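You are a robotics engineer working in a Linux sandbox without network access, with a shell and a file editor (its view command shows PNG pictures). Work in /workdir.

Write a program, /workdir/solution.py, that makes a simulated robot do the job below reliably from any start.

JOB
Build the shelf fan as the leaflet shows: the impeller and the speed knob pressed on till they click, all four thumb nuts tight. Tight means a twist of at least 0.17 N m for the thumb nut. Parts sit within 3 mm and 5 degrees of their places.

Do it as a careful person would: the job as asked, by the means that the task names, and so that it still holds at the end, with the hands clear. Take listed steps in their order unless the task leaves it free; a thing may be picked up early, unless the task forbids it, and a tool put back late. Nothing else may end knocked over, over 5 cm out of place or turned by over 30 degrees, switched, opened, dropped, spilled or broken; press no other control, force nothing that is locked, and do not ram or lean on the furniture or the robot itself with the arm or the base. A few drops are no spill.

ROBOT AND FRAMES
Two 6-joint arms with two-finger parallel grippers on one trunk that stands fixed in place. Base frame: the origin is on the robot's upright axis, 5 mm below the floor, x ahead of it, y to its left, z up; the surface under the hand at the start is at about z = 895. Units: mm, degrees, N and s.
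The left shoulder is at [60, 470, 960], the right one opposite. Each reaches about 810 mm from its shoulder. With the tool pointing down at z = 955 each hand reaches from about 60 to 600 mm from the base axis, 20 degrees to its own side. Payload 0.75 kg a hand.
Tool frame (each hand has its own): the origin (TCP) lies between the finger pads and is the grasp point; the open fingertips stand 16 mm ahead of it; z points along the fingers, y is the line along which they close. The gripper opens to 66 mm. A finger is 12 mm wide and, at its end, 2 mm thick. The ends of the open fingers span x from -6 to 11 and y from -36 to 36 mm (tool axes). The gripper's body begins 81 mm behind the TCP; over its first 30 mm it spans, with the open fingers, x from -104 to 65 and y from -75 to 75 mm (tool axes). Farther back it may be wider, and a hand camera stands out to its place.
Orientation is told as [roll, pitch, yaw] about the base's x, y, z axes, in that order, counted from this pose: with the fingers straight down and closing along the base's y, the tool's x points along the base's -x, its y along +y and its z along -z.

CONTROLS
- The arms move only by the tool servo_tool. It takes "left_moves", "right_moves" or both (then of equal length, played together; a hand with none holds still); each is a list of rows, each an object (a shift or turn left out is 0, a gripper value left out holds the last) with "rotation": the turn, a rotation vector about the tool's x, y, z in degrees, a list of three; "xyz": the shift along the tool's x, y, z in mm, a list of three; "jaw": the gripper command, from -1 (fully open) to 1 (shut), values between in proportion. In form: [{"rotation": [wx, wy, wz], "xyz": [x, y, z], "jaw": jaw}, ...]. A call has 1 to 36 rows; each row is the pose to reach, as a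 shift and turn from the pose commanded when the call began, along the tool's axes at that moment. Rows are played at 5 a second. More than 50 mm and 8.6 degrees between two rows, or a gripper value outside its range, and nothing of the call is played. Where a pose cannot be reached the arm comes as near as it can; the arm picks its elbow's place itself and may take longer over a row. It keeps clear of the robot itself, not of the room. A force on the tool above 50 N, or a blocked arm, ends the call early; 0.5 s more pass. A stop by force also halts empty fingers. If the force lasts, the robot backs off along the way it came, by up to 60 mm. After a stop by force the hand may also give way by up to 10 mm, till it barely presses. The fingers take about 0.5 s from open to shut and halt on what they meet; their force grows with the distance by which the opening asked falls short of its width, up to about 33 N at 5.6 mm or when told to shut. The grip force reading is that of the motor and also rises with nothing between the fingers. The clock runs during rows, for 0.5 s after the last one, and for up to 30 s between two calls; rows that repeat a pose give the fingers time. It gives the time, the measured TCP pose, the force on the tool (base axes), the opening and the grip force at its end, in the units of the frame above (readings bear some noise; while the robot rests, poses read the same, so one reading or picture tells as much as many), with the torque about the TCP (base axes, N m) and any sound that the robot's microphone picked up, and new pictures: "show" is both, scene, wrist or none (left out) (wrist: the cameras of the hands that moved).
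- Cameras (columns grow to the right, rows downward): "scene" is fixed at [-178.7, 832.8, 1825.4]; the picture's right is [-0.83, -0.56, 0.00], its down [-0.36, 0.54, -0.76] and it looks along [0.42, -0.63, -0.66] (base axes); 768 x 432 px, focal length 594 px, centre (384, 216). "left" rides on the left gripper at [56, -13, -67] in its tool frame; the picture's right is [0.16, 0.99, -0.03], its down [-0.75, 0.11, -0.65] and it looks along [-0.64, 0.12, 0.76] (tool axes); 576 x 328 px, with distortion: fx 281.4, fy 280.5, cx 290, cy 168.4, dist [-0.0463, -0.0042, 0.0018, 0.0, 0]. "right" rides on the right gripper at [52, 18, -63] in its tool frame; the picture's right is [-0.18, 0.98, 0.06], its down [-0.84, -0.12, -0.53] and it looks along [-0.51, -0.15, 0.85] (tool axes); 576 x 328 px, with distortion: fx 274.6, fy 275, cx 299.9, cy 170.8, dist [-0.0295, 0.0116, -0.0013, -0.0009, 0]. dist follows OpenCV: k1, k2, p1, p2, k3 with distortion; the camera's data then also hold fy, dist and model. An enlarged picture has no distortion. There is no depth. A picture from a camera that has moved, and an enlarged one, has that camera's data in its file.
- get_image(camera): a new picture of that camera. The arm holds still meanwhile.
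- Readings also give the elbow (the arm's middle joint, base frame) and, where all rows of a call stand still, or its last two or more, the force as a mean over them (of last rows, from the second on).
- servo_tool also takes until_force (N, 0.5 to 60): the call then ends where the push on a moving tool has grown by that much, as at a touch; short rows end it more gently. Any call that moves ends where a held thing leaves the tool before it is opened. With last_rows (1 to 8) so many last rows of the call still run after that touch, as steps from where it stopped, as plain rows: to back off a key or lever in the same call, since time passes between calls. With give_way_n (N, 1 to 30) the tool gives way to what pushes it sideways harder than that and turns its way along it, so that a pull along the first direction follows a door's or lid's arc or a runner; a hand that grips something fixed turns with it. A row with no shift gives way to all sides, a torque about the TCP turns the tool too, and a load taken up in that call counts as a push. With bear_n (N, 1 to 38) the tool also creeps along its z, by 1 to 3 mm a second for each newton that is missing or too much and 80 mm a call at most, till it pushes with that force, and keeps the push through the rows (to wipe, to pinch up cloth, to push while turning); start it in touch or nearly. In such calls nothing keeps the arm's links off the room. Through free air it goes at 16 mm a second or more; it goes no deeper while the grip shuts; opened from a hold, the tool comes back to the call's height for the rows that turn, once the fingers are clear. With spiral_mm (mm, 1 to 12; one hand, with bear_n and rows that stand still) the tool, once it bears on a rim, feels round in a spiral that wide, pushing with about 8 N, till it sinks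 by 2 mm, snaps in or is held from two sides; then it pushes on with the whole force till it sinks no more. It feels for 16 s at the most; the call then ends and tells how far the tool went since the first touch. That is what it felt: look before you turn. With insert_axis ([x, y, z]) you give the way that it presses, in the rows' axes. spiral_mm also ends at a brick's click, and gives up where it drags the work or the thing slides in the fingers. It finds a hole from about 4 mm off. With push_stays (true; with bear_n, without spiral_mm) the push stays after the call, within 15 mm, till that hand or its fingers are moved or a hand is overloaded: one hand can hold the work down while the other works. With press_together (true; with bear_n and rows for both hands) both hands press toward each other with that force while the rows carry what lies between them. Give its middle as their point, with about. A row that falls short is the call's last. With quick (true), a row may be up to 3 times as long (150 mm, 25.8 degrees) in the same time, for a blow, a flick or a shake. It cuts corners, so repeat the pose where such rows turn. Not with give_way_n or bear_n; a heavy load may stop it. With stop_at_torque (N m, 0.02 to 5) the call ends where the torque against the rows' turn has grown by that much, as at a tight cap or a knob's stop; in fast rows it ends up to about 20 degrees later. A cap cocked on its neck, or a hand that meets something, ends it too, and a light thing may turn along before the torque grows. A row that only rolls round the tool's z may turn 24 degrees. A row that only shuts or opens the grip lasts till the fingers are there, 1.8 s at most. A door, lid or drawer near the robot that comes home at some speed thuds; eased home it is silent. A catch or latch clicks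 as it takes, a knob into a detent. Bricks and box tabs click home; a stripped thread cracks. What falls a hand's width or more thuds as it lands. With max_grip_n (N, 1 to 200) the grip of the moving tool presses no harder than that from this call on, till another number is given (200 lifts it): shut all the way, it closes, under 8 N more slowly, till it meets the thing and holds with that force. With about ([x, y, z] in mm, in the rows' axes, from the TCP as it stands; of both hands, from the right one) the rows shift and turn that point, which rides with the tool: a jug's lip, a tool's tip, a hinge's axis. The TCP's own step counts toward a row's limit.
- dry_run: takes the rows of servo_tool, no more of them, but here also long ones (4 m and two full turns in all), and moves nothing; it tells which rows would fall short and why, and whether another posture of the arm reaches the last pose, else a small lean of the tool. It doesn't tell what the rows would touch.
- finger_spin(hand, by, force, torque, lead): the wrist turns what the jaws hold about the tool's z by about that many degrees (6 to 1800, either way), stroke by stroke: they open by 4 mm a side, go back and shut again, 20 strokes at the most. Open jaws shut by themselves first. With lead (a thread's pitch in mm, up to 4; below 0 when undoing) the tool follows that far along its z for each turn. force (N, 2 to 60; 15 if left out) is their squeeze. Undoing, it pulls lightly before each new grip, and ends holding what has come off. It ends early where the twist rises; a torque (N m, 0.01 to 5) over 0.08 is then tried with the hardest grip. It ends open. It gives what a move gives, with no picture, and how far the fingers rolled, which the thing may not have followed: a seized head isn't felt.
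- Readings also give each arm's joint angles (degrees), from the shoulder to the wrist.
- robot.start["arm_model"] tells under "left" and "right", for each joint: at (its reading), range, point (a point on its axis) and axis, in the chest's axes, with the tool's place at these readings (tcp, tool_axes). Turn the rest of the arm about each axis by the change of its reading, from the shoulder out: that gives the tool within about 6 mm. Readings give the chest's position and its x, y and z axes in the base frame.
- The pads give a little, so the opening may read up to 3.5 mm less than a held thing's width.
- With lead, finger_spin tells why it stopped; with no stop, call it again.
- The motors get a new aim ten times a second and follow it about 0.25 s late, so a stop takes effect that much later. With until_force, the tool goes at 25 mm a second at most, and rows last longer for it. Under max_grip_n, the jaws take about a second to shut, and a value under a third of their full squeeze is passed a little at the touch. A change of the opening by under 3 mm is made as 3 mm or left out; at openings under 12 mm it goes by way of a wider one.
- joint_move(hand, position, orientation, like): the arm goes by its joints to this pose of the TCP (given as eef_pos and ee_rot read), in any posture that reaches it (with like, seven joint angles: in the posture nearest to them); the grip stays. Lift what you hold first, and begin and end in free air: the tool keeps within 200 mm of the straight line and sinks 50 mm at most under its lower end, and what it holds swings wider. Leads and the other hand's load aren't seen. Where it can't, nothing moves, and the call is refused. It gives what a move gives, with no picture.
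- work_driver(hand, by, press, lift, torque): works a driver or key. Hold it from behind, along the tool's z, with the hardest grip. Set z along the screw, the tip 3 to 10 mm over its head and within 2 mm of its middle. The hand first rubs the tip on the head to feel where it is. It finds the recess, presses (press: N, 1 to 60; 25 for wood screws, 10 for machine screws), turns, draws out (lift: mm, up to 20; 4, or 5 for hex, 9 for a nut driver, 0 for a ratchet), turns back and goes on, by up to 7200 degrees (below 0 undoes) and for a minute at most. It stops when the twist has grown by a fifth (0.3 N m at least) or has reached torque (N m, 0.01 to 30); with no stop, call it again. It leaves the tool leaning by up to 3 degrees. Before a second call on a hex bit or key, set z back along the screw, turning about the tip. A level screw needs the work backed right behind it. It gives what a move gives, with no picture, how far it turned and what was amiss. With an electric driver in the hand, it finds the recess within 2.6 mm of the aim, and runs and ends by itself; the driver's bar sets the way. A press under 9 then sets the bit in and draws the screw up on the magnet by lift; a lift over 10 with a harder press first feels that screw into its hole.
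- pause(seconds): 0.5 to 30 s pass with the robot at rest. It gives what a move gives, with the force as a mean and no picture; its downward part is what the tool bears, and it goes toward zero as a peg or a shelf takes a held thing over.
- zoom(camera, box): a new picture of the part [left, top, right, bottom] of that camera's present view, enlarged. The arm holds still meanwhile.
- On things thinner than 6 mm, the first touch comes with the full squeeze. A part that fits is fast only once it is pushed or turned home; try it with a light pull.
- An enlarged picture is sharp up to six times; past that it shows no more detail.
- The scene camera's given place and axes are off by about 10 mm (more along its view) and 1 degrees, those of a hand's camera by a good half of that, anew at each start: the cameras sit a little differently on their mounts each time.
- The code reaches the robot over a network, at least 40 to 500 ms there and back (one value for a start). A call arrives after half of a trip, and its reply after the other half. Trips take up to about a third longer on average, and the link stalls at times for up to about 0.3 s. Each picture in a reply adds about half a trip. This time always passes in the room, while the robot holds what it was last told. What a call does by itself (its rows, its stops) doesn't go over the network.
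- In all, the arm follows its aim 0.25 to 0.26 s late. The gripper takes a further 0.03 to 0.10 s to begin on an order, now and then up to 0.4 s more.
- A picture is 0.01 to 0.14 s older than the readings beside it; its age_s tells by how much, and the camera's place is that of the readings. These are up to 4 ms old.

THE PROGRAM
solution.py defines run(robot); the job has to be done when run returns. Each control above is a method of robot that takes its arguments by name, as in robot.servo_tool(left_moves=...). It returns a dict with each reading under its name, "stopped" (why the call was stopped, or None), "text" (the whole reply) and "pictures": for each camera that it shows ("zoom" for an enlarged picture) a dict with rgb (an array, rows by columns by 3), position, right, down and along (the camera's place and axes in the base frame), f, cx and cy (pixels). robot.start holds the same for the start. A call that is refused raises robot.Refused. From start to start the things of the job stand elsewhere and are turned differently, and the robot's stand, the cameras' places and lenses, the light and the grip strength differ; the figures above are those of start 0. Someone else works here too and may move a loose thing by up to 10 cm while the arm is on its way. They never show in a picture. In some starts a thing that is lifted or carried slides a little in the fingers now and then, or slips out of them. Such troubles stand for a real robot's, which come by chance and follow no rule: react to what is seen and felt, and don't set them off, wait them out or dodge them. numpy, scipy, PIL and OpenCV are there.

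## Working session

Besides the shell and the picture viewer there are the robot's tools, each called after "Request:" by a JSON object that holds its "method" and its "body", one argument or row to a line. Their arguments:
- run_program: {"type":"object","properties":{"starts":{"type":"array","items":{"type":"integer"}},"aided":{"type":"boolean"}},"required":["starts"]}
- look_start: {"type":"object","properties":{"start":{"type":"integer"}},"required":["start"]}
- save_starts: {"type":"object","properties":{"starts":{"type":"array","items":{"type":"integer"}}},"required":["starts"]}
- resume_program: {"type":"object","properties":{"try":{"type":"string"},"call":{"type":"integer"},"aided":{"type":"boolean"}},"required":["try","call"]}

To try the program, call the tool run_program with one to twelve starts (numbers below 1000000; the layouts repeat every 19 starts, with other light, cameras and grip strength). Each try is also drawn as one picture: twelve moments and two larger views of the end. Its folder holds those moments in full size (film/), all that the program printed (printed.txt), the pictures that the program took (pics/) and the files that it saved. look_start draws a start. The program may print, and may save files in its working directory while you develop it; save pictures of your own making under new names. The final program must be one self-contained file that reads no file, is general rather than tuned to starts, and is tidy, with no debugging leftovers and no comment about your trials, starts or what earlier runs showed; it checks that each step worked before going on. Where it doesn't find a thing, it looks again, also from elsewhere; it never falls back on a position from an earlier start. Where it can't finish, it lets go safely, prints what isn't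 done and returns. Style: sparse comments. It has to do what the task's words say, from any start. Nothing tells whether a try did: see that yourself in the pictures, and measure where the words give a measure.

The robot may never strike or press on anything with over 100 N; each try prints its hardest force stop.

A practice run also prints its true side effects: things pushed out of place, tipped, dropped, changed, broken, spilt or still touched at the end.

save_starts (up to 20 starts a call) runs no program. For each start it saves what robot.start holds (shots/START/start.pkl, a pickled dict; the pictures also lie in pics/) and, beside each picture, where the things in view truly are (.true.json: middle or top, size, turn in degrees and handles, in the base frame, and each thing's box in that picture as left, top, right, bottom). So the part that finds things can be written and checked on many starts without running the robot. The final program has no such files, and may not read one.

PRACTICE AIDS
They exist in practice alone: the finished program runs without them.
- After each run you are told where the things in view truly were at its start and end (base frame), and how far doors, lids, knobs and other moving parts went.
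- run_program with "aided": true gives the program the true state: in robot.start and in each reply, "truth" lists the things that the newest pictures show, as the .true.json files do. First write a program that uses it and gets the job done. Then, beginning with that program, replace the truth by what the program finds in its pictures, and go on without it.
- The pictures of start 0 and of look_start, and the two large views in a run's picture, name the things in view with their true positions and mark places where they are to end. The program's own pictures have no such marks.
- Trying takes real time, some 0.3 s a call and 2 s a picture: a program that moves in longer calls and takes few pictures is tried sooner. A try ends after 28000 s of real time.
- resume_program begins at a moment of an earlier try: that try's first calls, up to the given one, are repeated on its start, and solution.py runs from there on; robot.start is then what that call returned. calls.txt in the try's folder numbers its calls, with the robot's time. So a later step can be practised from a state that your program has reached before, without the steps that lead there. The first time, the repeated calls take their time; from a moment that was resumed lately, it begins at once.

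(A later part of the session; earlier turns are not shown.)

```bash
cd /workdir && sed -n 418,450p src/h_job.py; cat src/d_fit.py src/e_shapes.py
```

```text
    def build(self):
        try:
            self.get_bearings()
        except Trouble as trouble:
            print(f"Looking again from elsewhere: {trouble}.")
            self.get_bearings(20 * X + 15 * Z)
        for seat in self.seats:
            if not seat.done:
                checkpoint(self)
                self.fill(seat)

    def finish(self):
        if self.seats:
            self.let_go()
            for arm in self.rig.arms:
                self.withdraw(arm)


def run(robot):
    job = Job(robot)
    for stage in (job.build, job.finish):
        try:
            stage()
        except Exception as trouble:
            note('STOPPED', __import__('traceback').format_exc())
            print(f"Stopped: {trouble}.")
    left = [seat.shape.name for seat in job.seats if not seat.done] if job.seats else ["all parts"]
    print("Not fitted: " + ", ".join(left) + "." if left else "The fan is built.")


# ---------------------------------------------------------------- fitting shapes to pictures

class Shape:
    """A part at full size: samples of its edges, and the solids that can hide them."""

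    def __init__(self, name, grip_width=0.0, grip_above=0.0, square=False, seen=0.44):
        self.name, self.grip_width, self.grip_above, self.square, self.seen = name, grip_width, grip_above, square, seen
        self.solids, self.edges, self.hull = [], np.zeros((0, 8)), np.zeros((0, 3))
        self.radius = self.height = 0.0

    def edge(self, points, tangents, girth):
        for flank in sorted({girth, -girth}):
            extra = np.tile([flank, len(points) ** -0.5], (len(points), 1))
            self.edges = np.vstack([self.edges, np.c_[points, tangents + 0 * points, extra]])

    def line(self, a, b, girth=0.0):
        a, b = np.array(a, float), np.array(b, float)
        n = int(3.1 * np.sqrt(norm(b - a)) + 0.5)
        self.edge(a + (b - a) * (np.arange(n)[:, None] + 0.5) / n, unit(b - a), girth)

    def ring(self, radius, z, at=(0, 0), girth=0.0):
        out = toward(np.linspace(0, 360, int(11.1 * np.sqrt(radius)), endpoint=False))
        self.edge(np.r_[at, z] + radius * out, np.cross(Z, out), girth)

    def outline(self, half, z, corner, at=(0, 0)):
        (x, y), middle = half, np.r_[at, z]
        for side in (1, -1):
            self.line(middle + [corner - x, side * y, 0], middle + [x - corner, side * y, 0])
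            self.line(middle + [side * x, corner - y, 0], middle + [side * x, y - corner, 0])

    def solid(self, half, low, high, at=(0, 0), corner=0.0, bore=-9.0):
        self.solids.append((np.array(at, float), np.array(half) - corner, corner, bore, low, high))
        self.radius = max(self.radius, norm(np.abs(at) + half - corner) + corner)
        self.height = max(self.height, high)
        out = toward(np.arange(7.5, 360, 15))
        rim = np.sign(out) * np.r_[np.array(half) - corner, 0] + corner * out
        self.hull = np.vstack([self.hull, rim + np.r_[at, low], rim + np.r_[at, high]])

    def post(self, radius, low, high, at=(0, 0), bore=-9.0):
        self.solid((radius, radius), low, high, at, radius, bore)
        self.line(np.r_[at, low], np.r_[at, high], radius)

    def distance(self, points):
        x, y, z = np.moveaxis(points, -1, 0)
        nearest = np.full(x.shape, np.inf)
        for at, half, corner, bore, low, high in self.solids:
            u, v = np.abs(x - at[0]), np.abs(y - at[1])
            a, b = u - half[0], v - half[1]
            side = np.where((a > 0) & (b > 0), np.sqrt(a * a + b * b), np.maximum(a, b)) - corner
            side = np.maximum(side, bore - np.sqrt(u * u + v * v))
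            nearest = np.minimum(nearest, np.maximum(side, np.maximum(low - z, z - high)))
        return nearest


class Part:
    def __init__(self, shape, pose, scale=1.0):
        self.shape, self.pose, self.scale = shape, pose, scale

    def at(self, points):
        return self.pose(np.array(points, float) * self.scale)

    @property
    def middle(self):
        return self.at(Z * self.shape.height / 2)

    @property
    def width(self):
        return self.shape.grip_width * self.scale

    def distance(self, points):
        return self.shape.distance(self.pose.local(points) / self.scale) * self.scale

    def contains(self, points, margin):
        inside = np.zeros(points.shape[:-1], bool)
        local = self.pose.local(points) / self.scale
        near = ((local[..., 2] < self.shape.height + margin)
                & (local[..., 0] ** 2 + local[..., 1] ** 2 < (self.shape.radius + margin) ** 2))
        inside[near] = self.shape.distance(local[near]) < margin
        return inside

    def visible_edges(self, view, others):
        """Points, directions and numbers of the edge samples that the view should show."""
        edges = self.shape.edges
        points, tangents, flank = self.at(edges[:, :3]), edges[:, 3:6] @ self.pose.R.T, edges[:, 6:7] * self.scale
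        side = np.cross(tangents, view.pose.p - points)
        sine = flank / np.maximum(norm(side)[:, None], 1e-6)
        side = unit(side)
        points = points + flank * (side * np.sqrt(np.maximum(1 - sine ** 2, 0)) + np.cross(side, tangents) * sine)
        index = np.flatnonzero(view.frames(points) & (np.abs(sine[:, 0]) < 0.8))
        back = view.pose.p - points[index]
        sight = points[index, None] + unit(back)[:, None] * (np.geomspace(6.7, 150, 56)[:, None] - 6)
        hidden = self.contains(sight, -0.25).any(1)
        for other in others:
            if other is not self and norm(other.pose.p - self.pose.p) < other.shape.radius + self.shape.radius + 90:
                hidden |= other.contains(sight, 0.3).any(1)
        index = index[~(hidden | view.behind_hands(points[index]))]
        return points[index], tangents[index], index


class Sighting:
    """The edges that a picture shows near a part's edges; their offsets are in mm."""

    def __init__(self, view, part, others, reach):
        points, tangents, index = part.visible_edges(view, others)
        self.weights = part.shape.edges[index, 7]
        if not len(index):
            return
        by_point, by_pose = view.slopes(points)
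        along = unit(np.einsum("nij,nj->ni", by_point, tangents))
        normal = along[:, ::-1] * [-1, 1]
        self.pixel = 1 / norm(np.einsum("ni,nij->nj", normal, by_point))
        self.by_view = np.einsum("ni,nij->nj", normal * self.pixel[:, None], by_pose)
        by_shift, arm = -self.by_view[:, :3], points - part.pose.p
        self.by_part = np.c_[by_shift, np.radians(np.cross(arm, by_shift)), np.sum(arm * by_shift, 1) / part.scale]

        n = int(np.clip(reach / np.median(self.pixel), 2, 90)) + 4
        grid = (view.project(points)[:, None, None] + np.arange(-n, n + 1)[:, None] * normal[:, None, None]
                + np.arange(-2, 3)[:, None, None] * along[:, None, None]).astype(np.float32)
        strip = cv2.remap(view.rgb.astype(np.float32), grid.reshape(-1, 2 * n + 1, 2), None, cv2.INTER_LINEAR,
                          borderMode=cv2.BORDER_REPLICATE).reshape(len(index), 5, -1, 3)
        across = norm(gaussian_filter1d(strip.mean(1), 0.9, axis=1, order=1))
        askew = norm(gaussian_filter1d(strip[:, 3:].sum(1) - strip[:, :2].sum(1), 0.9, axis=1)) / 6
        before, peak, after = across[:, :-2], across[:, 1:-1], across[:, 2:]
        clear = np.maximum(peak - 1.5 * askew[:, 1:-1] - 0.7, 0) * ((peak > before) & (peak >= after))
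        place = np.arange(1 - n, n) + np.clip((after - before) / (4 * peak - 2 * before - 2 * after + 1e-6), -.5, .5)
        best = np.argsort(-clear, axis=1)[:, :int(np.clip(n // 2, 3, 10))]
        self.offsets = np.take_along_axis(place, best, 1) * self.pixel[:, None]
        self.strengths = np.take_along_axis(clear / (clear + 4), best, 1)
        self.index, self.points = index, points

    def match(self, expected, tolerance):
        """For each sample: how well an edge fits the expected offset, and by how much it differs."""
        gaps = self.offsets - expected[..., None]
        likely = self.strengths * np.exp(-0.5 * (gaps / np.hypot(tolerance, 0.7 * self.pixel)[:, None]) ** 2)
        return likely.max(-1), (likely ** 2 * gaps).sum(-1) / ((likely ** 2).sum(-1) + 1e-12)

    def scores(self, steps, tolerance):
        """How well the edges would fit after each of many steps of the part."""
        cell = tolerance / 2
        n = int(np.abs(self.offsets).max() / cell) + 5
        table = self.match(cell * np.arange(-n, n + 1)[:, None], tolerance)[0] * self.weights
        cells = np.clip(np.round(steps @ self.by_part.T / cell).astype(int) + n, 0, 2 * n)
        return np.take_along_axis(table, cells, 0).sum(1)


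def freedom(shift=0.0, lift=0.0, tilt=0.0, yaw=0.0, scale=0.0):
    """How far a part may be from its supposed place: one column for each way it can differ."""
    spread = np.array([shift, shift, lift, tilt, tilt, yaw, scale])
    return np.diag(spread)[:, spread > 0]


class Fit:
    """Moves parts until their edges lie on those of the pictures."""

    VIEW_SPREAD = np.array([0.15] * 3 + [0.04] * 3)

    def __init__(self, parts, free, views, others=(), calibration=None):
        self.parts, self.views, self.others, self.calibration = parts, views, others, calibration
        self.free = free.reshape(len(parts), 7, -1)
        self.start = [(part.pose, part.scale) for part in parts]
        self.state = np.zeros(free.shape[1])
        self.wobble = np.zeros((len(views), 6))
        self.quality = self.evidence = 0.0

    def move(self, step):
        self.state = self.state + step
        for part, (pose, scale), change in zip(self.parts, self.start, self.free @ self.state):
            part.pose, part.scale = pose.moved(change), scale + change[6]

    def sightings(self, view, reach):
        found = [(Sighting(view, part, self.others, reach), free) for part, free in zip(self.parts, self.free)]
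        return [(s, free) for s, free in found if len(s.weights)]

    def search(self, reach):
        """Tries many random steps, narrowing down from the given reach in mm."""
        random = np.random.default_rng(1)
        for share in (1.0, 0.45, 0.2):
            steps = share * random.normal(size=(1500, len(self.state))) * np.linspace(0, 1.3, 1500)[:, None] ** 0.5
            score = -0.15 * norm(self.state + steps) ** 2
            for view in self.views:
                for sighting, free in self.sightings(view, reach * share + 1):
                    score = score + sighting.scores(steps @ free.T, max(0.3, 0.12 * reach * share))
            self.move(steps[score.argmax()])
        return self

    def refine(self, tolerances=(0.8, 0.4, 0.2)):
        k, calibration = len(self.state), self.calibration
        for tolerance in tolerances:
            blocks = []
            for view in self.views:
                G = calibration.sensitivity(view) if calibration else np.zeros((6, 0))
                blocks.append([(s, np.c_[s.by_part @ free, s.by_view @ G, s.by_view * self.VIEW_SPREAD])
                               for s, free in self.sightings(view, 1.2 + 2 * tolerance)])
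            prior, pull = np.eye(k), -self.state
            if calibration:
                prior = block_diag(prior, calibration.prior)
                pull = np.r_[pull, calibration.pull]
            step = np.zeros(len(pull))
            for _ in range(6):
                step = step + self.solve(blocks, tolerance, step, prior, pull - prior @ step)
            self.move(step[:k])
            if calibration:
                calibration.shift(step[k:], self.views)
        return self

    def solve(self, blocks, tolerance, step, H, g):
        n, answers, sums = len(step), [], np.zeros(2)
        for block, wobble in zip(blocks, self.wobble):
            A, b = np.diag(np.r_[np.zeros(n), np.ones(6)]), np.r_[np.zeros(n), -wobble]
            for sighting, J in block:
                fits, gaps = sighting.match(J @ np.r_[step, wobble], tolerance)
                weights = sighting.weights * fits / (fits + 0.25) / (0.1 ** 2 + (0.4 * sighting.pixel) ** 2)
                A, b = A + J.T @ (J * weights[:, None]), b + J.T @ (weights * gaps)
                sums += [sighting.weights @ fits, sighting.weights.sum()]
            answers.append(np.linalg.solve(A[n:, n:], np.c_[A[n:, :n], b[n:]]))
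            H, g = H + A[:n, :n] - A[:n, n:] @ answers[-1][:, :n], g + b[:n] - A[:n, n:] @ answers[-1][:, n]
        change = np.linalg.solve(H, g)
        self.wobble += np.reshape(answers, (-1, 6, n + 1)) @ np.r_[-change, 1]
        self.information, self.evidence, self.quality = H, sums[0], sums[0] / (sums[1] + 1)
        return change


def finest(fits):
    return max(fits, key=lambda fit: fit.quality)


# ---------------------------------------------------------------- the kit's parts, at full size

CORNERS = 52.5 * np.array([(1, 1), (1, -1), (-1, 1), (-1, -1)])
FAN, SHAFT = np.array([-34.85, 0]), np.array([73.3, 0])
PLATE_TOP, STUD_TOP, BOX_TOP, SHAFT_TOP, MOTOR_TOP, EYE_TOP = 2.4, 66.4, 26.0, 38.6, 24.5, 3.5
NEST_HALF = np.array([117, 82])
BOARD_MIDDLE, BOARD_HALF, BOARD_THICKNESS = np.array([0, -35, 0]), np.array([380, 140]), 8.0

BOARD, PLATE = Shape("kit board"), Shape("wall plate", seen=0.35)
SPACER = Shape("spacer", grip_width=17.8, grip_above=1)
FRAME = Shape("frame", grip_width=30.5, grip_above=8, square=True)
IMPELLER = Shape("impeller", grip_width=41, grip_above=20, seen=0.35)
GUARD = Shape("guard", grip_width=27.2, grip_above=3.5, square=True)
NUT = Shape("thumb nut", grip_width=24.8, grip_above=3)
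KNOB = Shape("speed knob", grip_width=22.8, grip_above=3)


def draw_shapes():
    BOARD.solid(BOARD_HALF, -BOARD_THICKNESS, 0, corner=8)

    PLATE.solid((104.6, 69.6), 0, PLATE_TOP, corner=1)
    PLATE.outline((104.85, 69.9), PLATE_TOP, 22)
    PLATE.solid((22.3, 31.7), PLATE_TOP, BOX_TOP - 0.3, SHAFT, 2)
    PLATE.outline((22.6, 32), BOX_TOP - 0.15, 3, SHAFT)
    PLATE.post(2.93, BOX_TOP, SHAFT_TOP - 1, SHAFT)
    for side in (1, -1):
        PLATE.ring(2.92, PLATE_TOP, (73.15, 52.1 * side))
    for corner in CORNERS:
        PLATE.post(2.33, PLATE_TOP, STUD_TOP - 1.5, FAN + corner)
        PLATE.ring(1.1, STUD_TOP, FAN + corner)

    SPACER.post(8.9, 0.1, 11.9, bore=4.2)
    for radius, z in ((8.9, 0.1), (8.8, 11.9), (4.13, 12), (2.85, 10.9), (4.13, 0)):
        SPACER.ring(radius, z)

    FRAME.solid((59.8, 59.8), 0.5, 37.5, corner=6, bore=57)
    FRAME.outline((60.1, 60.1), 37.5, 7)
    FRAME.outline((60, 60), 0.1, 7)
    FRAME.post(15.25, 5.7, 22.1)
    for radius, z in ((56.85, 37.9), (56.9, 0), (15.5, 22.1), (13, MOTOR_TOP), (15.3, 5.7)):
        FRAME.ring(radius, z)

    IMPELLER.solid((54, 54), 0, 19, corner=54)
    IMPELLER.post(20.5, 21, 28.6)
    for radius, z in ((20.5, 28.6), (19.1, 30.1), (20.65, 20.3)):
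        IMPELLER.ring(radius, z)

    GUARD.post(13.6, 3, 15.7)
    GUARD.ring(13.6, 15.7)
    GUARD.ring(12.45, 17.15)
    for wire in (27.65, 42.85, 58.05):
        GUARD.solid((wire + 0.2, wire + 0.2), 2.4, 2.8, corner=wire + 0.2, bore=wire - 0.2)
        GUARD.ring(wire - 1, 2.6)
        GUARD.ring(wire + 1, 2.6)
    for corner in CORNERS:
        FRAME.ring(3.07, 38, corner)
        GUARD.solid((7.7, 7.7), 0, EYE_TOP - 0.2, corner, 7.7, 3.3)
        GUARD.ring(7.7, EYE_TOP, corner)
        GUARD.ring(3.08, EYE_TOP, corner)
        out = unit(np.r_[corner, 0])
        for side in (3 * np.cross(Z, out), 3 * np.cross(out, Z)):
            FRAME.line(23 * out + side + 3.7 * Z, 54 * out + side + 3.7 * Z)
            GUARD.line(15 * out + side + 3 * Z, 65 * out + side + 3 * Z)

    NUT.post(6.8, 0, 5, bore=4)
    NUT.post(12.35, 5, 15, bore=2.7)
    for radius, z in ((4, 0), (6.6, 0), (2.7, 1.2), (12.15, 5), (12.15, 15), (2.62, 15)):
        NUT.ring(radius, z)

    KNOB.post(11.35, 0, 15.7)
    for radius, z in ((3.3, 0), (11.35, 0), (11.25, 15.7), (9.85, 17.2)):
        KNOB.ring(radius, z)


draw_shapes()
```

```bash
cd /workdir && cat src/f_find.py src/g_plan.py
```

```text
# ---------------------------------------------------------------- finding the parts

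class Chart:
    """The pictures laid onto level planes over the bench."""

    CELL = 1.5

    def __init__(self, views, low=(190, -640), high=(740, 640)):
        self.views, self.low = views, np.array(low, float)
        self.grid = np.stack(np.meshgrid(*[np.arange(a, b, self.CELL) for a, b in zip(low, high)], indexing="ij"), -1)
        self.pictures = [np.dstack([v.rgb, np.uint8(255) * ~v.finger_mask()]) for v in views]

    def place(self, cell, z):
        return np.r_[self.grid[tuple(cell)], z]

    def laid(self, z):
        """Each picture on the plane at this height, and the weight of each of its cells."""
        size = self.grid.shape[1::-1]
        coarse = np.dstack([self.grid, np.full(self.grid.shape[:2], z)])[4::8, 4::8]
        for view, picture in zip(self.views, self.pictures):
            K = np.array([[view.f, 0, view.centre[0]], [0, view.f, view.centre[1]], [0, 0, 1]])
            H = K @ view.pose.R.T @ np.c_[self.CELL * Y, self.CELL * X, np.r_[self.low, z] - view.pose.p]
            flat = cv2.warpPerspective(picture, H, size, flags=cv2.INTER_LINEAR | cv2.WARP_INVERSE_MAP)
            sharpness = view.f * (view.pose.p[2] - z) / norm(coarse - view.pose.p) ** 2
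            weight = np.clip(2 * sharpness - 0.3, 0, 1) * (view.pose.local(coarse)[..., 2] > 30)
            valid = cv2.erode(flat[..., 3], np.ones((5, 5))) == 255
            yield flat[..., :3].astype(np.float32), cv2.resize(weight.astype(np.float32), size) * valid

    def mean(self, z, measure):
        total, weights = 0, 0.5
        for rgb, weight in self.laid(z):
            total, weights = total + measure(rgb) * weight, weights + weight
        return total / weights

    def edges(self, z):
        """Edge strength as a complex number whose angle is twice that of the edge's normal."""
        def measure(rgb):
            gx, gy = cv2.Sobel(rgb, -1, 0, 1, scale=1 / 8), cv2.Sobel(rgb, -1, 1, 0, scale=1 / 8)
            field = (gx * gx - gy * gy) @ np.ones(3, np.float32) + 2j * ((gx * gy) @ np.ones(3, np.float32))
            return field / (np.abs(field) + 60)
        return self.mean(z, measure)

    def likeness(self, edges, shape, scale, yaw, low, high):
        """How well the shape's level edges between two heights fit the field, at every place."""
        samples = shape.edges[(shape.edges[:, 2] > low) & (shape.edges[:, 2] < high) & (shape.edges[:, 6] == 0)]
        points, tangents = samples[:, :3] @ turn(Z * yaw).T * scale, samples[:, 3:6] @ turn(Z * yaw).T
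        cells = np.round(points[:, :2] / self.CELL).astype(int)
        pattern = np.zeros(2 * np.abs(cells).max(0) + 1, np.complex64)
        np.add.at(pattern, tuple((cells + np.abs(cells).max(0)).T), -(tangents[:, 0] + 1j * tangents[:, 1]) ** 2)
        return sum(cv2.filter2D(part(edges), -1, part(pattern), borderType=cv2.BORDER_CONSTANT)
                   for part in (np.real, np.imag)) / len(samples)

    def peaks(self, score, least, most):
        cells = np.argwhere((score == maximum_filter(score, 13)) & (score > least))
        return cells[np.argsort(-score[tuple(cells.T)])[:most]]


def blue(rgb):
    return np.clip((rgb[..., 2] - np.maximum(rgb[..., 0], rgb[..., 1])) / (rgb[..., 2] + 20) * 6 - 0.7, 0, 1)


def warm(rgb):
    return np.clip((rgb[..., 0] + rgb[..., 1] - 2 * rgb[..., 2]) / (rgb[..., 0] + rgb[..., 1] + 40) * 7 - 2, 0, 1)


def dark(rgb):
    return np.clip((125 - rgb.max(-1)) / 40, 0, 1)


def blobs(colour, radius):
    inner, outer = (cv2.GaussianBlur(colour, (0, 0), k * radius / Chart.CELL) for k in (0.55, 1.6))
    return inner - outer


def nearest_views(views, point, count=8):
    seeing = [v for v in views if v.frames(point) and not v.behind_hands(point)]
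    return sorted(seeing, key=lambda v: norm(v.pose.p - point) / v.f)[:count]


class Kit:
    """Where the plate and the parts are."""

    CONTENTS = {IMPELLER: 1, FRAME: 1, GUARD: 1, SPACER: 4, NUT: 4, KNOB: 1}
    COLOURS = {SPACER: blue, NUT: warm, KNOB: dark}

    def __init__(self, chart):
        self.plate = self.find_plate(chart)
        self.board = Part(BOARD, Pose(self.plate.at(BOARD_MIDDLE), self.plate.pose.R), self.scale)
        self.parts, self.failures = [self.plate], []

    @property
    def scale(self):
        return self.plate.scale

    def all(self, shape):
        return [part for part in self.parts if part.shape is shape]

    def missing(self, shape):
        return self.CONTENTS[shape] - len(self.all(shape))

    def off_board(self, point):
        return (np.abs(self.board.pose.local(point)[..., :2]) - BOARD_HALF * self.scale).max(-1)

    def resting(self, point, yaw=0.0):
        """The pose of a part that stands upright under this point."""
        x, y, _ = self.board.pose.local(point)
        z = -BOARD_THICKNESS * self.scale * (self.off_board(point) > 0)
        return Pose(self.board.pose((x, y, z)), self.board.pose.R @ turn(Z * (yaw - self.board.pose.yaw)))

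    @staticmethod
    def find_plate(chart):
        layers = sorted(((z, chart.edges(z)) for z in range(880, 922, 3)), key=lambda l: -(np.abs(l[1]) ** 4).sum())
        guesses = []
        for z, edges in layers[:2]:
            lie = np.angle((edges ** 2 * np.abs(edges) ** 2).sum(), deg=True) / 4
            for yaw in lie + np.add.outer((0, 90), (-3, -1.5, 0, 1.5, 3)).ravel():
                for scale in np.arange(0.9, 1.08, 0.02):
                    score = chart.likeness(edges, PLATE, scale, yaw, 0, 5)
                    cell = np.unravel_index(score.argmax(), score.shape)
                    guesses.append((score.max(), chart.place(cell, z - PLATE_TOP), yaw, scale))
        _, place, yaw, scale = max(guesses, key=lambda guess: guess[0])
        best = finest(Fit([Part(PLATE, Pose(place, turn(Z * (yaw + half))), scale)], freedom(1.5, 1.5, 0.1, 0.7, 0.012),
                          nearest_views(chart.views, place, 12)).search(5).refine() for half in (0, 180))
        if best.quality < 0.33:
            raise Trouble("the wall plate was not found")
        return best.parts[0]

    def candidates(self, chart, shape, rise):
        """Scores and parts of this shape that may stand this high over the board."""
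        top = MOTOR_TOP if shape is FRAME else EYE_TOP if shape is GUARD else shape.height
        foot = self.board.pose.p[2] + rise * self.scale
        level = foot + (top - 1) * self.scale
        edges, yaws = chart.edges(level), np.arange(0, 90, 2.5) if shape.square else [0]
        scores = np.array([chart.likeness(edges, shape, self.scale, yaw, top - 3, top + 3) for yaw in yaws])
        if shape in self.COLOURS:
            colour = chart.mean(level - 5, self.COLOURS[shape])
            scores = blobs(colour, shape.radius) + scores * cv2.GaussianBlur(colour, (0, 0), 3)
        elif shape is not GUARD:
            scores += 2 * blobs(chart.mean(level - 5, warm), 15 if shape is FRAME else 50)
        if shape is FRAME:
            edges = chart.edges(foot + FRAME.height * self.scale)
            scores += [3 * chart.likeness(edges, shape, self.scale, yaw, 35, 40) for yaw in yaws]
        return [(scores[:, i, j].max(),
                 Part(shape, Pose(chart.place((i, j), foot), turn(Z * yaws[scores[:, i, j].argmax()])), self.scale))
                for i, j in chart.peaks(scores.max(0), 0.2, 14 if shape in self.COLOURS else 3)]

    def gap(self, part, others):
        """How far the part is from the nearest thing that could bear it; below zero if it is in something."""
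        outline = part.at(np.vstack([part.shape.hull, part.shape.edges[:, :3]]))
        gaps = [self.board.pose.local(outline)[:, 2].min() + BOARD_THICKNESS * self.scale]
        for other in others + [self.board]:
            twin = other.shape is part.shape and norm(other.middle - part.middle) < part.shape.radius
            gap = other.distance(outline).min()
            between_blades = IMPELLER in (part.shape, other.shape) and -18 < gap < 0
            gaps.append(-99 if twin else 0 if between_blades else gap)
        return min(gaps)

    def given_up(self, part):
        return sum(norm(part.middle - place) < 12 for place in self.failures) > 2

    def find(self, chart, shape, highest=0):
        """Adds what the chart shows of the missing parts of this shape."""
        guesses = [g for rise in np.arange(-BOARD_THICKNESS, highest + 1, 4) for g in self.candidates(chart, shape, rise)]
        tried = []
        for _, part in sorted(guesses, key=lambda guess: -guess[0]):
            if not self.missing(shape) or len(tried) > 12:
                break
            if (all(norm(part.middle - place) > 7 for place in tried)
                    and (abs(self.gap(part, self.parts) - 1) < 6 or shape not in self.COLOURS)):
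                tried.append(part.middle)
                fit = self.locate(part, nearest_views(chart.views, part.middle, 6))
                if fit.quality > 0.33 and not self.given_up(part):
                    self.parts.append(part)

    def colour_share(self, part, views, others):
        """How much of a small part is seen in its colour, where no other part of its kind explains that."""
        shares = [0.0]
        for view in views:
            inside = 0.3 * part.middle + 0.7 * part.visible_edges(view, others)[0]
            x, y = np.clip(view.project(inside).round().astype(int), 0, view.size - 1).T
            share = self.COLOURS[part.shape](view.rgb[y, x].astype(float))
            for twin in (other for other in others if other.shape is part.shape):
                share *= norm(np.cross(unit(inside - view.pose.p), twin.middle - view.pose.p)) > twin.shape.radius + 1
            shares += list(share)
        return np.mean(shares)

    def locate(self, part, views):
        """Fits a loose part near its supposed place: standing, or else tilted, lying or upside down."""
        def attempt(pose, free, reach=5):
            copy = Part(shape, pose, self.scale)
            fit = Fit([copy], free, views, others).search(reach).refine()
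            fit.quality *= min(1 if -3.5 < self.gap(copy, others) < 8 else 0.4, fit.evidence / 10)
            if small:
                fit.quality *= min(1, 0.4 + 1.2 * self.colour_share(copy, views, others))
            return fit

        def leant(axis):
            R = turn_between(part.pose.axis, axis) @ part.pose.R
            return Pose(middle - R[:, 2] * shape.height * self.scale / 2, R)

        def end_for_end(pose):
            return pose.turned(180 * pose.R[:, 0], pose(Z * self.scale * np.mean(shape.solids[-1][-2:])))

        shape, others, middle = part.shape, [p for p in self.parts if p is not part], part.middle
        small, loose = shape in self.COLOURS, freedom(1.5, 2, *[110 / shape.radius] * 2)
        wide = (freedom(2.5, 3.5, 13, 13), 8) if small else (freedom(4, 5, 5, 4), 16)
        standing, beyond = self.resting(middle, part.pose.yaw), self.off_board(middle)
        steps = [0, np.sign(beyond) * BOARD_THICKNESS * self.scale][:1 + (abs(beyond) < 14)]
        upright = finest(attempt(standing.shifted(Z * step), freedom(2, 0.3, 0.2, 1)) for step in steps)
        fits = [attempt(part.pose, loose)]
        if upright.quality < shape.seen + 0.05:
            tilts = [0 * Z] + [toward(a) * tilt for tilt in ((40, 85) if small else (14, 30)) for a in range(0, 360, 45)]
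            fits += [attempt(leant(turn(tilt)[:, 2]), *wide) for tilt in tilts]
        for fit in sorted(fits, key=lambda fit: -fit.quality)[:3]:
            pose = fit.parts[0].pose
            fits += [attempt(pose, loose), attempt(end_for_end(pose) if small else pose, *wide)]
        best = finest(fits)
        best = best if best.quality > upright.quality + 0.04 else upright
        pose = best.parts[0].pose
        averted = sum(pose.axis @ (view.pose.p - middle) for view in views) < 0
        part.pose = end_for_end(pose) if shape is SPACER and averted else pose
        return best

    def move(self, step, moved=None):
        """Moves the board with all that is on it by this step of the plate."""
        pivot = self.plate.pose.p
        for part in [p for p in self.parts if p is not moved and self.off_board(p.pose.p) < 0] + [self.board]:
            part.pose = part.pose.turned(step[3:], pivot).shifted(step[:3])

    def follow(self, built, view):
        """Finds the plate and the parts built on it again; says whether the picture shows them."""
        def attempt(reach, shift=0):
            free = freedom(0.35 * reach, 0.4, 0, 0.12 * reach)
            copies = [Part(part.shape, part.pose.shifted(shift), part.scale) for part in built]
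            swings = [np.radians(np.cross(free[3:6].T, part.pose.p - self.plate.pose.p)).T for part in built]
            together = np.vstack([free + np.pad(swing, ((0, 4), (0, 0))) for swing in swings])
            return Fit(copies, together, [view], copies).search(reach).refine()

        fit = finest(map(attempt, (4, 14)))
        if fit.quality < PLATE.seen:
            fit = finest(attempt(14, 20 * toward(a)) for a in range(0, 360, 45))
        show('group', fit)
        if fit.quality > PLATE.seen:
            note('   plate by', self.plate.pose.step_to(fit.parts[0].pose)[[0, 1, 2, 5]])
            self.move(self.plate.pose.step_to(fit.parts[0].pose))
            Fit([self.plate], freedom(0.3, 0.1, 0, 0.15), [view], built).refine()
        return fit.quality > PLATE.seen

    def adjust(self, views, calibration):
        """Refines the calibration, the kit's size and the board's level together."""
        parts = [part for part in self.parts if self.off_board(part.pose.p) < -12]
        free = np.zeros((len(parts), 7, 4 + 3 * len(parts)))
        for i, part in enumerate(parts):
            part.pose = self.resting(part.pose.p, part.pose.yaw)
            free[i, :, :4] = freedom(lift=2, tilt=0.3, scale=0.005)
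            free[i, 2, 1:3] = np.radians(0.3) * np.cross([X, Y], part.pose.p - self.plate.pose.p)[:, 2]
            free[i, :, 4 + 3 * i:7 + 3 * i] = freedom(shift=1.5, yaw=1)
        fit = Fit(parts, free.reshape(7 * len(parts), -1), views, self.parts, calibration).refine((0.8, 0.5, 0.3, 0.2))
        self.board = Part(BOARD, Pose(self.plate.at(BOARD_MIDDLE), self.plate.pose.R), self.scale)
        for part in self.parts:
            part.scale = self.scale
        return fit


# ---------------------------------------------------------------- planning grasps

LEANS = (0, 6, 12, 17, 22, 26, 30, 34, 37, 40, 43, 46, 49)
HOVER = 5.0


def hand_points(arm, width):
    """Points on the hand's outside, in tool axes, and the room that each needs."""
    fingers = []
    for back in np.r_[0:40:3, 40:98:7]:
        inner, half = width / 2 + 0.11 * min(back, 45), np.interp(back, [0, 60], [5.5, 28])
        thickness = np.interp(back, [0, 32, 42, 60], [2.5, 12.5, 21, 25])
        for y, spread in ((inner, half), (inner + thickness / 2, 0.9 * half), (inner + thickness, 0.8 * half)):
            fingers += [TIP + (x, side * y, -back) for x in np.linspace(-spread, spread, 5) for side in (1, -1)]
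    body = [(x, y, z) for x in (-36, 36) for y in range(-75, 76, 10) for z in (-81, -105, -130)]
    body += [(x, y, -81) for x in (-104, -85, -60, 50, 65) for y in range(-25, 26, 10)]
    body += list(arm.rig.camera_mount(arm)([(x, y, -2) for x in (-12, -4, 4, 12) for y in (-12, 0, 12)]))
    return np.array(fingers + body), np.repeat([0, 4], [len(fingers), len(body)])


def grasp(part, lean, azimuth):
    """The tool's pose in the part's axes."""
    sine, R = np.sin(np.radians(lean)), leaning(lean, azimuth)
    tip = Z * (part.shape.grip_above * part.scale + 1.5 + 5.5 * abs(sine)) + 3.5 * sine * toward(azimuth)
    if part.shape is FRAME:
        tip[2] += 0.4 * max(0, abs(lean) - 30)  # keeps the fingers off its wall
    elif abs(lean) > LEANS[-1]:
        tip = Z * (part.shape.height + part.shape.grip_above) * part.scale / 2 + 3.5 * R[:, 2]
    return Pose(tip - R @ TIP, R)


def resting_tilt(lean):
    """The tilt in which a part can be set down when the fingers lean this much against its axis."""
    return np.sign(lean) * (0 if abs(lean) < 62 else 90 if abs(lean) < 145 else 180)


class Seat:
    """Where a part belongs, with the heights of its foot: at home, let go, and first touching."""

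    def __init__(self, plate, shape, at, home, loose, entry):
        self.plate, self.shape, self.place = plate, shape, np.r_[at, home]
        self.loose, self.depth = (loose - home) * plate.scale, (entry - home) * plate.scale
        self.part, self.done = None, False

    @property
    def pose(self):
        return Pose(self.plate.at(self.place), self.plate.pose.R)

    def bears(self, part, rise):
        offset = self.pose.local(part.pose.p)
        return part.shape is self.shape and norm(offset[:2]) < 2.5 and offset[2] < rise + 2.5 and part.pose.tilt < 5


class Spot:
    """A free place on the board."""

    def __init__(self, pose):
        self.pose, self.loose, self.depth = pose, 0.0, 0.0


class Plan:
    """One pick and place: hold is the part's pose in the tool's axes, lie that in the target's."""

    def __init__(self, arm, part, cost, hold, opening):
        self.arm, self.part, self.cost, self.hold, self.opening = arm, part, cost, hold, opening
        self.target, self.lie, self.aside = None, None, np.zeros(3)

    @property
    def depth(self):
        return max(0.0, self.target.depth - self.lie.p[2])

    @property
    def risen(self):
        return self.target.pose.local(self.arm.pose(self.hold.p))[2] - self.lie.p[2]

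    def pick(self, rise=0.0):
        return (self.part.pose * self.hold.inverse()).shifted(Z * rise)

    def place(self, rise=0.0):
        return self.target.pose * self.lie.shifted(Z * rise + self.aside) * self.hold.inverse()


def cheapest(plans):
    return min((plan for plan in plans if plan and plan.cost < np.inf), key=lambda plan: plan.cost, default=None)


class Planner:
    def __init__(self, rig, kit):
        self.rig, self.kit, self.hands = rig, kit, {}

    def clearance(self, arm, pose, part, spare=8):
        width = round(part.width + spare)
        if (arm, width) not in self.hands:
            self.hands[arm, width] = hand_points(arm, width)
        points, room = self.hands[arm, width]
        points, board = pose(points), self.kit.board
        heights = board.pose.local(points)[:, 2] + BOARD_THICKNESS * board.scale - room
        if not 0 < heights.min() < 95:
            return heights.min()
        points, room = points[heights < 95], room[heights < 95]
        return min((other.distance(points) - room).min() + 3 * (other is board) for other in self.kit.parts + [board]
                   if other is not part and norm(other.pose.p - pose.p) < other.shape.radius + 190 or other is board)

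    def effort(self, arm, pose, rise, part, spare=8):
        """What it costs to come down on this pose from a height; infinite if it can't be done."""
        top = pose.shifted(Z * rise)
        if max(arm.stretch(top), arm.stretch(pose)) > STRETCH or pose.tilt < 128 or abs(pose.R[2, 1]) > 0.3:
            return np.inf
        gap = min(self.clearance(arm, pose.shifted(Z * z), part, spare) for z in (0, 12))
        q = arm.joints(pose) if gap > 0.5 else None
        if q is None or np.abs(q[3:]).max() > 155 or arm.joints(top, q) is None:
            return np.inf
        return (0.6 * max(0, arm.stretch(top) - 565) + 5 * max(0, 3.5 - gap) + 20 * abs(pose.R[2, 1])
                + 0.05 * abs(q[3]) + 0.04 * abs(q[5]) + 0.5 * max(0, 30 - q[4]))

    def take(self, arm, part, lean, azimuths=range(0, 360, 15)):
        """The cheapest way to take the part, or None."""
        if part.shape is FRAME and abs(lean) > 40:
            return None
        plans = []
        for azimuth in azimuths:
            tool = grasp(part, lean, azimuth)
            for spare, extra in ((12, 0), (6, 5)):
                cost = self.effort(arm, part.pose * tool, 25, part, spare) + extra
                plans.append(Plan(arm, part, cost + 0.3 * abs(lean) + 0.01 * lean ** 2, tool.inverse(), part.width + spare))
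                if cost < 5:
                    break
        return cheapest(plans)

    def places(self, arm, part, target, lean):
        """Cost, azimuth and height of the ways to let the part go at the target, cheapest first."""
        ways = []
        slides = np.arange(0, max(1, target.depth - 20), 6) if part.shape is SPACER else [0]
        for azimuth in arm.azimuth(target.pose.p) - target.pose.yaw + np.arange(-60, 61, 10):
            for height in target.loose + np.array(slides):
                pose = target.pose * grasp(part, lean, azimuth).shifted(Z * height)
                cost = self.effort(arm, pose, target.depth - height + HOVER + 6, part)
                ways.append((cost + 0.4 * height, azimuth, height))
                if cost < np.inf:
                    break
        return sorted(way for way in ways if way[0] < np.inf)

    def direct(self, part, target):
        """The best way to take the part and bring it to the target in one grip, or None."""
        best = None
        for lean in LEANS:
            if best and best.cost < 0.3 * lean + 0.01 * lean ** 2:
                break
            for arm in self.rig.arms:
                for cost, azimuth, height in self.places(arm, part, target, lean)[:6 if part.shape.square else 1]:
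                    plan = self.take(arm, part, lean, azimuth + np.arange(0, 360, 90 if part.shape.square else 15))
                    if plan:
                        plan.target, plan.lie = target, grasp(part, lean, azimuth).shifted(Z * height) * plan.hold
                        plan.cost += cost
                        best = cheapest([best, plan])
        return best

    def spots(self, part, squared=False):
        """Free places on the board for the part; squared with the plate, it can stand nearer to that."""
        kit, radius = self.kit, part.shape.radius * part.scale
        half = (BOARD_HALF - 25) * kit.scale
        grid = [(u, v, 1) for u in np.linspace(-half[0], half[0], 45) for v in np.linspace(-half[1], half[1], 15)]
        points = kit.board.pose(grid)
        gaps = [(np.abs(kit.plate.pose.local(points)[:, :2]) - (NEST_HALF - 21 * squared) * kit.scale).max(1)]
        gaps += [norm((points - other.pose.p)[:, :2]) - other.shape.radius * kit.scale
                 for other in kit.parts if other not in (part, kit.plate)]
        free = points[np.min(gaps, 0) > max(radius + 4, 32)]
        return [Spot(kit.resting(point, kit.board.pose.yaw)) for point in free]

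    def by_way_of_board(self, part, target):
        """A plan that sets the part down where an arm can take it on to the target."""
        def reach(point):
            return [norm(point - arm.chain.shoulder) for arm in self.rig.arms]

        arms = [np.argmin(reach(part.pose.p)), np.argmin(reach(target.pose.p))]
        spots = self.spots(part, part.shape.square)
        for spot in sorted(spots, key=lambda spot: np.abs(np.take(reach(spot.pose.p), arms) - 480).max())[:12:2]:
            first = self.direct(part, spot)
            if first:
                now, part.pose = part.pose, spot.pose * first.lie
                second, part.pose = self.direct(part, target), now
                if second:
                    first.cost += second.cost + 8
                    return first
        return None

    def pinches(self, part):
        """Ways to take a small part however the fingers fit, where no proper grip does."""
        hull = part.at(part.shape.hull) - part.middle
        for arm, lean, swing, depth in product(self.rig.arms, range(-20, 55, 5), range(-150, 151, 10), (11, 6)):
            R = leaning(lean, arm.azimuth(part.middle) + swing)
            pose = Pose(part.middle + Z * (hull[:, 2].max() - depth) - R @ TIP, R)
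            opening = np.ptp(hull @ R[:, 1]) + 7
            cost = self.effort(arm, pose, 15, part, opening - part.width) + opening - 3 * depth
            yield Plan(arm, part, cost, pose.inverse() * part.pose, opening)

    def aside(self, part, away_from=None):
        """A plan that only sets the part down elsewhere, more upright if it has toppled."""
        leans = LEANS if part.pose.tilt < 8 else range(-175, 180, 10)
        plan = cheapest(self.take(arm, part, lean) for arm in self.rig.arms for lean in leans)
        if not plan and part.shape in Kit.COLOURS:
            plan = cheapest(self.pinches(part))
        return plan and self.park(plan, away_from)

    def can_raise(self, part, pose):
        """Whether the part, lying like this, could be turned a quarter further upright."""
        now, part.pose = part.pose, pose
        plan, part.pose = cheapest(self.take(arm, part, pose.tilt - 45) for arm in self.rig.arms), now
        return plan is not None

    def park(self, plan, away_from=None):
        """Makes a free place within easy reach the plan's target."""
        arm, part, axis = plan.arm, plan.part, plan.hold.axis
        lean = heading(-axis[[2, 0]]) * (abs(axis[1]) < 0.7)
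        lean = np.clip(lean - resting_tilt(lean), -43, 43)
        spots = [spot for spot in self.spots(part)
                 if away_from is None or norm(spot.pose.p - away_from) > part.shape.radius + 90]
        plan.target = None
        for spot in sorted(spots, key=lambda spot: abs(norm(spot.pose.p - arm.chain.shoulder) - 420))[:60]:
            ways = []
            for swing in range(-150, 151, 30):
                R = leaning(lean, arm.azimuth(spot.pose.p) - spot.pose.yaw + swing) @ plan.hold.R
                lie = Pose(-Z * part.scale * (part.shape.hull @ R[2]).min(), R)
                ways.append((self.effort(arm, spot.pose * lie * plan.hold.inverse(), 25, part), lie))
            for cost, lie in sorted((way for way in ways if way[0] < 20), key=lambda way: way[0]):
                good = lie.tilt < 60 or self.can_raise(part, spot.pose * lie)
                if good or not plan.target:
                    plan.target, plan.lie = spot, lie
                if good:
                    return plan
        return plan.target and plan

    def towards(self, part, seat):
        """The best next move for a part that belongs on the seat, or None."""
        plan = self.direct(part, seat)
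        if not plan or plan.cost > 40:
            plan = cheapest([plan, self.by_way_of_board(part, seat)])
        if not plan and part.pose.tilt > 8 or part.pose.tilt > 60:
            plan = self.aside(part) or plan
        return plan

    def sweep(self, seat, spare=8):
        """Arm, lean and the azimuths between which the hand can best turn round a seated part."""
        runs = []
        for arm in self.rig.arms:
            for lean in LEANS:
                first = None
                for azimuth in arm.azimuth(seat.pose.p) - seat.pose.yaw + np.arange(-110, 111, 5):
                    if self.effort(arm, seat.pose * grasp(seat.part, lean, azimuth), 0, seat.part, spare) == np.inf:
                        first = None
                        continue
                    first = azimuth if first is None else first
                    runs.append((1900 / (azimuth - first + 1) + 0.3 * lean, arm, lean, first, azimuth))
        if not runs:
            raise Trouble(f"no hand gets at the {seat.shape.name} on its seat")
        return min(runs, key=lambda entry: entry[0])[1:]
```

```bash
cd /workdir && cat mk.sh sm.sh nt.sh dev/log.py t_sag.py ed.py; ls runs | tail -30
```

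```text
# bash mk.sh            -> whole job with logging ; bash mk.sh TRY CALL -> resume from a checkpoint
cat src/*.py dev/log.py > solution.py
if [ -n "$2" ]; then cat >> solution.py <<F
BASE=$2
_Job=Job
def main(robot):
    global Job
    job=load('/workdir/runs/$1/job_$2.pkl');job.rig.robot=robot
    n=sum(s.done for s in job.seats);job.seats=job.seats[:n+${3:-12}]
    init=_Job.__init__;_Job.__init__=lambda s,r:s.__dict__.update(job.__dict__)
    _Job.get_bearings=lambda s:0
    real_run(robot)
F
fi
# summary of a run's notes: bash sm.sh 022 [pattern]
for d in runs/$1_start*; do echo "## $d $(grep END $d/notes.txt) $(grep adjust $d/notes.txt | sed 's/.*\] \[/[/')"; grep -E "${2:-TROUBLE|BLOCKED|WIGGLE|>>|seated\? False|search}" $d/notes.txt | grep -v "heard: snap" | cut -c1-${3:-130} | sed 's/  */ /g' | head -${4:-14}; done
awk -v a=$2 -v b=$3 '($1>=a && $1<=b && $1!=">>") || ($1==">>" && $2>=a && $2<=b)' runs/$1/notes.txt | grep -vE "${4:-zzzz}" | sed -E 's/  */ /g' | cut -c1-150

import pickle as _pk, time as _time, os as _os, copy as _copy
np.set_printoptions(precision=2,suppress=True,linewidth=200)
_NF=None
def nprint(*a,**k):
    global _NF
    if 'LOG' not in globals():return print(*a)
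    _NF=_NF or open('notes.txt','w');print(*a,file=_NF,flush=True)
class Log:
    def __init__(s,robot):
        s.r=robot;s.log=[];s.Refused=robot.Refused;s.start=robot.start;s.truth=robot.start.get('truth',[]);s.t=0
    def __getattr__(s,n):
        if n.startswith('__'):raise AttributeError(n)
        def f(**k):
            d=getattr(s.r,n)(**k)
            if 'truth' in d:s.truth=d['truth']
            s.t=d.get('time_s',s.t)
            if s.t>LIMIT:raise SystemExit('dev time limit')
            s.log.append((n,k,{a:b for a,b in d.items() if a!='pictures'}))
            if n not in('zoom','get_image'):
                for l in d['text'].split('\n'):
                    if not l.startswith(('time_s','left_','right_','chest')) and 'joints allow' not in l and 'as a mean' not in l and 'stops so far' not in l and 'torque grew' not in l:nprint('   >>',len(s.log),l)
            return d
        return f
    def save(s): _pk.dump(({a:b for a,b in s.start.items() if a!='pictures'},s.log),open('log.pkl','wb'))
def thing(n): return [t for t in LOG.truth if t['name'].endswith(n)]
class _P(_pk.Pickler):
    def persistent_id(s,o):
        if isinstance(o,Log):return 'LOG'
        if isinstance(o,Shape):return [k for k,v in globals().items() if v is o][0]
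        if (isinstance(o,type) or callable(o)) and globals().get(getattr(o,'__name__',''),None) is o and getattr(o,'__module__','')==Pose.__module__:return o.__name__
class _U(_pk.Unpickler):
    def persistent_load(s,n): return globals().get(n)
def dump(o,f):
    with open(f,'wb') as g:_P(g).dump(o)
def load(f): return _U(open(f,'rb')).load()
real_run=run
def main(robot): real_run(robot)
def run(robot):
    global LOG
    LOG=Log(robot)
    try: main(LOG)
    finally: LOG.save();note('END')
def checkpoint(job):
    n=len(LOG.log)+globals().get('BASE',0);note('=== seat',sum(s.done for s in job.seats),'call',n);h=job.planner.hands;job.planner.hands={};dump(job,'job_%d.pkl'%n);job.planner.hands=h
def note(*a):nprint('%4d %5.0f'%(len(LOG.log),LOG.t) if 'LOG' in globals() else '',*[round(float(x),2) if isinstance(x,(float,np.floating)) else x for x in a],flush=True)
def draw(view,parts,k=1,others=None):
    im=cv2.resize(view.rgb,None,fx=k,fy=k,interpolation=cv2.INTER_CUBIC)
    for p in parts:
        P=p.visible_edges(view,parts if others is None else others)[0]
        for u in ((view.project(P)+.5)*k-.5):cv2.circle(im,tuple((u*8).round().astype(int)),5,(0,255,0),-1,cv2.LINE_AA,3)
    return np.ascontiguousarray(im[::-1,::-1])
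def show(tag,fit):
    note(tag,fit.parts[0].shape.name,'q',fit.quality,'ev',fit.evidence,fit.parts[0].pose.p,'tilt',fit.parts[0].pose.tilt,'wob',np.abs(fit.wobble).max())
    if 'LOG' not in globals():return
    for i,v in enumerate(fit.views[:2]):cv2.imwrite('d%04d_%s%d.jpg'%(len(LOG.log),tag,i),draw(v,fit.parts,1,fit.others)[...,::-1])
LIMIT=2600
def nut_yaw(nut):
    T=[t for t in thing('nut') if norm(np.array(t['centre'])-nut.middle)<25]
    return T[0]['yaw'] if T else ''

_vi=View.__init__
def _vinit(s,*a):
    _vi(s,*a);s.truth=LOG.truth if 'LOG' in globals() else []
View.__init__=_vinit
KEEP=[0]
def keep(tag,job,views,what,point):
    if 'LOG' not in globals():return
    name=(what.shape if tag=='inspect' else what).name
    T={tuple(t['centre'])+(t['tilt'],) for v in views for t in v.truth if t['name'].endswith(name) and all(norm(p.middle-t['centre'])>9 for p in job.kit.parts if p is not what and p.shape.name==name)}
    if T and (KEEP[0] or tag=='search'):note('   true',sorted(T))
    if tag=='search' or KEEP[0]:
        h=job.planner.hands;job.planner.hands={};dump((job,views,what,point),'%s_%d.pkl'%(tag,len(LOG.log)));job.planner.hands=h
    KEEP[0]=max(0,KEEP[0]-1)
exec(open('env.py').read())
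import re
def replay(d):
    s,L=pickle.load(open(d+'/log.pkl','rb'))
    class R:start=s
    rig=Rig(R);out=[]
    job=load(d+'/job_55.pkl')
    for a,b in zip(rig.arms,job.rig.arms):a.slack=b.slack
    for i,(n,k,r) in enumerate(L):
        if n!='servo_tool':continue
        for a in rig.arms:
            q0=a.q;a.take(r);rows=k.get(a.side+'_moves')
            if not rows or 'xyz' not in rows[-1]:continue
            A=[a.aim*Pose(x['xyz'],turn(x['rotation'])) for x in rows[-5:]]
            if r['stopped'] or 'out of reach' in r['text']:a.aim=a.read;continue
            a.aim=Pose(A[-1].p,Rotation.from_matrix(A[-1].R).as_matrix())
            if len(rows)<10 or i<48:continue
            Q=[a.chain.solve(x,a.q) for x in (A[0],A[-1])]
            if Q[0] is None or Q[1] is None:continue
            if abs(Q[1][4]-Q[0][4])<1:continue
            out.append((a,i+1,a.q,Q[1]-a.q,a.chain.levers(a.q),a.width))
    return rig,out
if __name__=='__main__':
  for d in sorted(glob.glob('runs/026_*')):
    rig,out=replay(d)
    for a in rig.arms:
        O=[o for o in out if o[0] is a];E=np.array([o[3] for o in O]);Lv=np.abs([o[4][1] for o in O])
        print(d[-3:],a.side[0],'slack',a.slack[[1,2,4]],*['| %s±%s'%(np.median(E[m][:,[1,2,4]],0).round(1),E[m][:,[1,2]].std(0).round(1)) for m in (Lv<330,(Lv>=330)&(Lv<490),Lv>=490) if m.sum()>1])
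def sub(f,a,b):
    f='/workdir/'+f;s=open(f).read();assert s.count(a)==1,(f,a,s.count(a));open(f,'w').write(s.replace(a,b))
018_start7
019_start7
021_start42
021_start43
021_start52
021_start56
022_start62
022_start66
022_start71
022_start75
023_start59
023_start60
023_start69
023_start74
024_start77
024_start79
024_start82
024_start84
025_start85
025_start87
025_start90
025_start92
026_start100
026_start103
026_start105
026_start107
026_start110
026_start113
026_start95
026_start97
```

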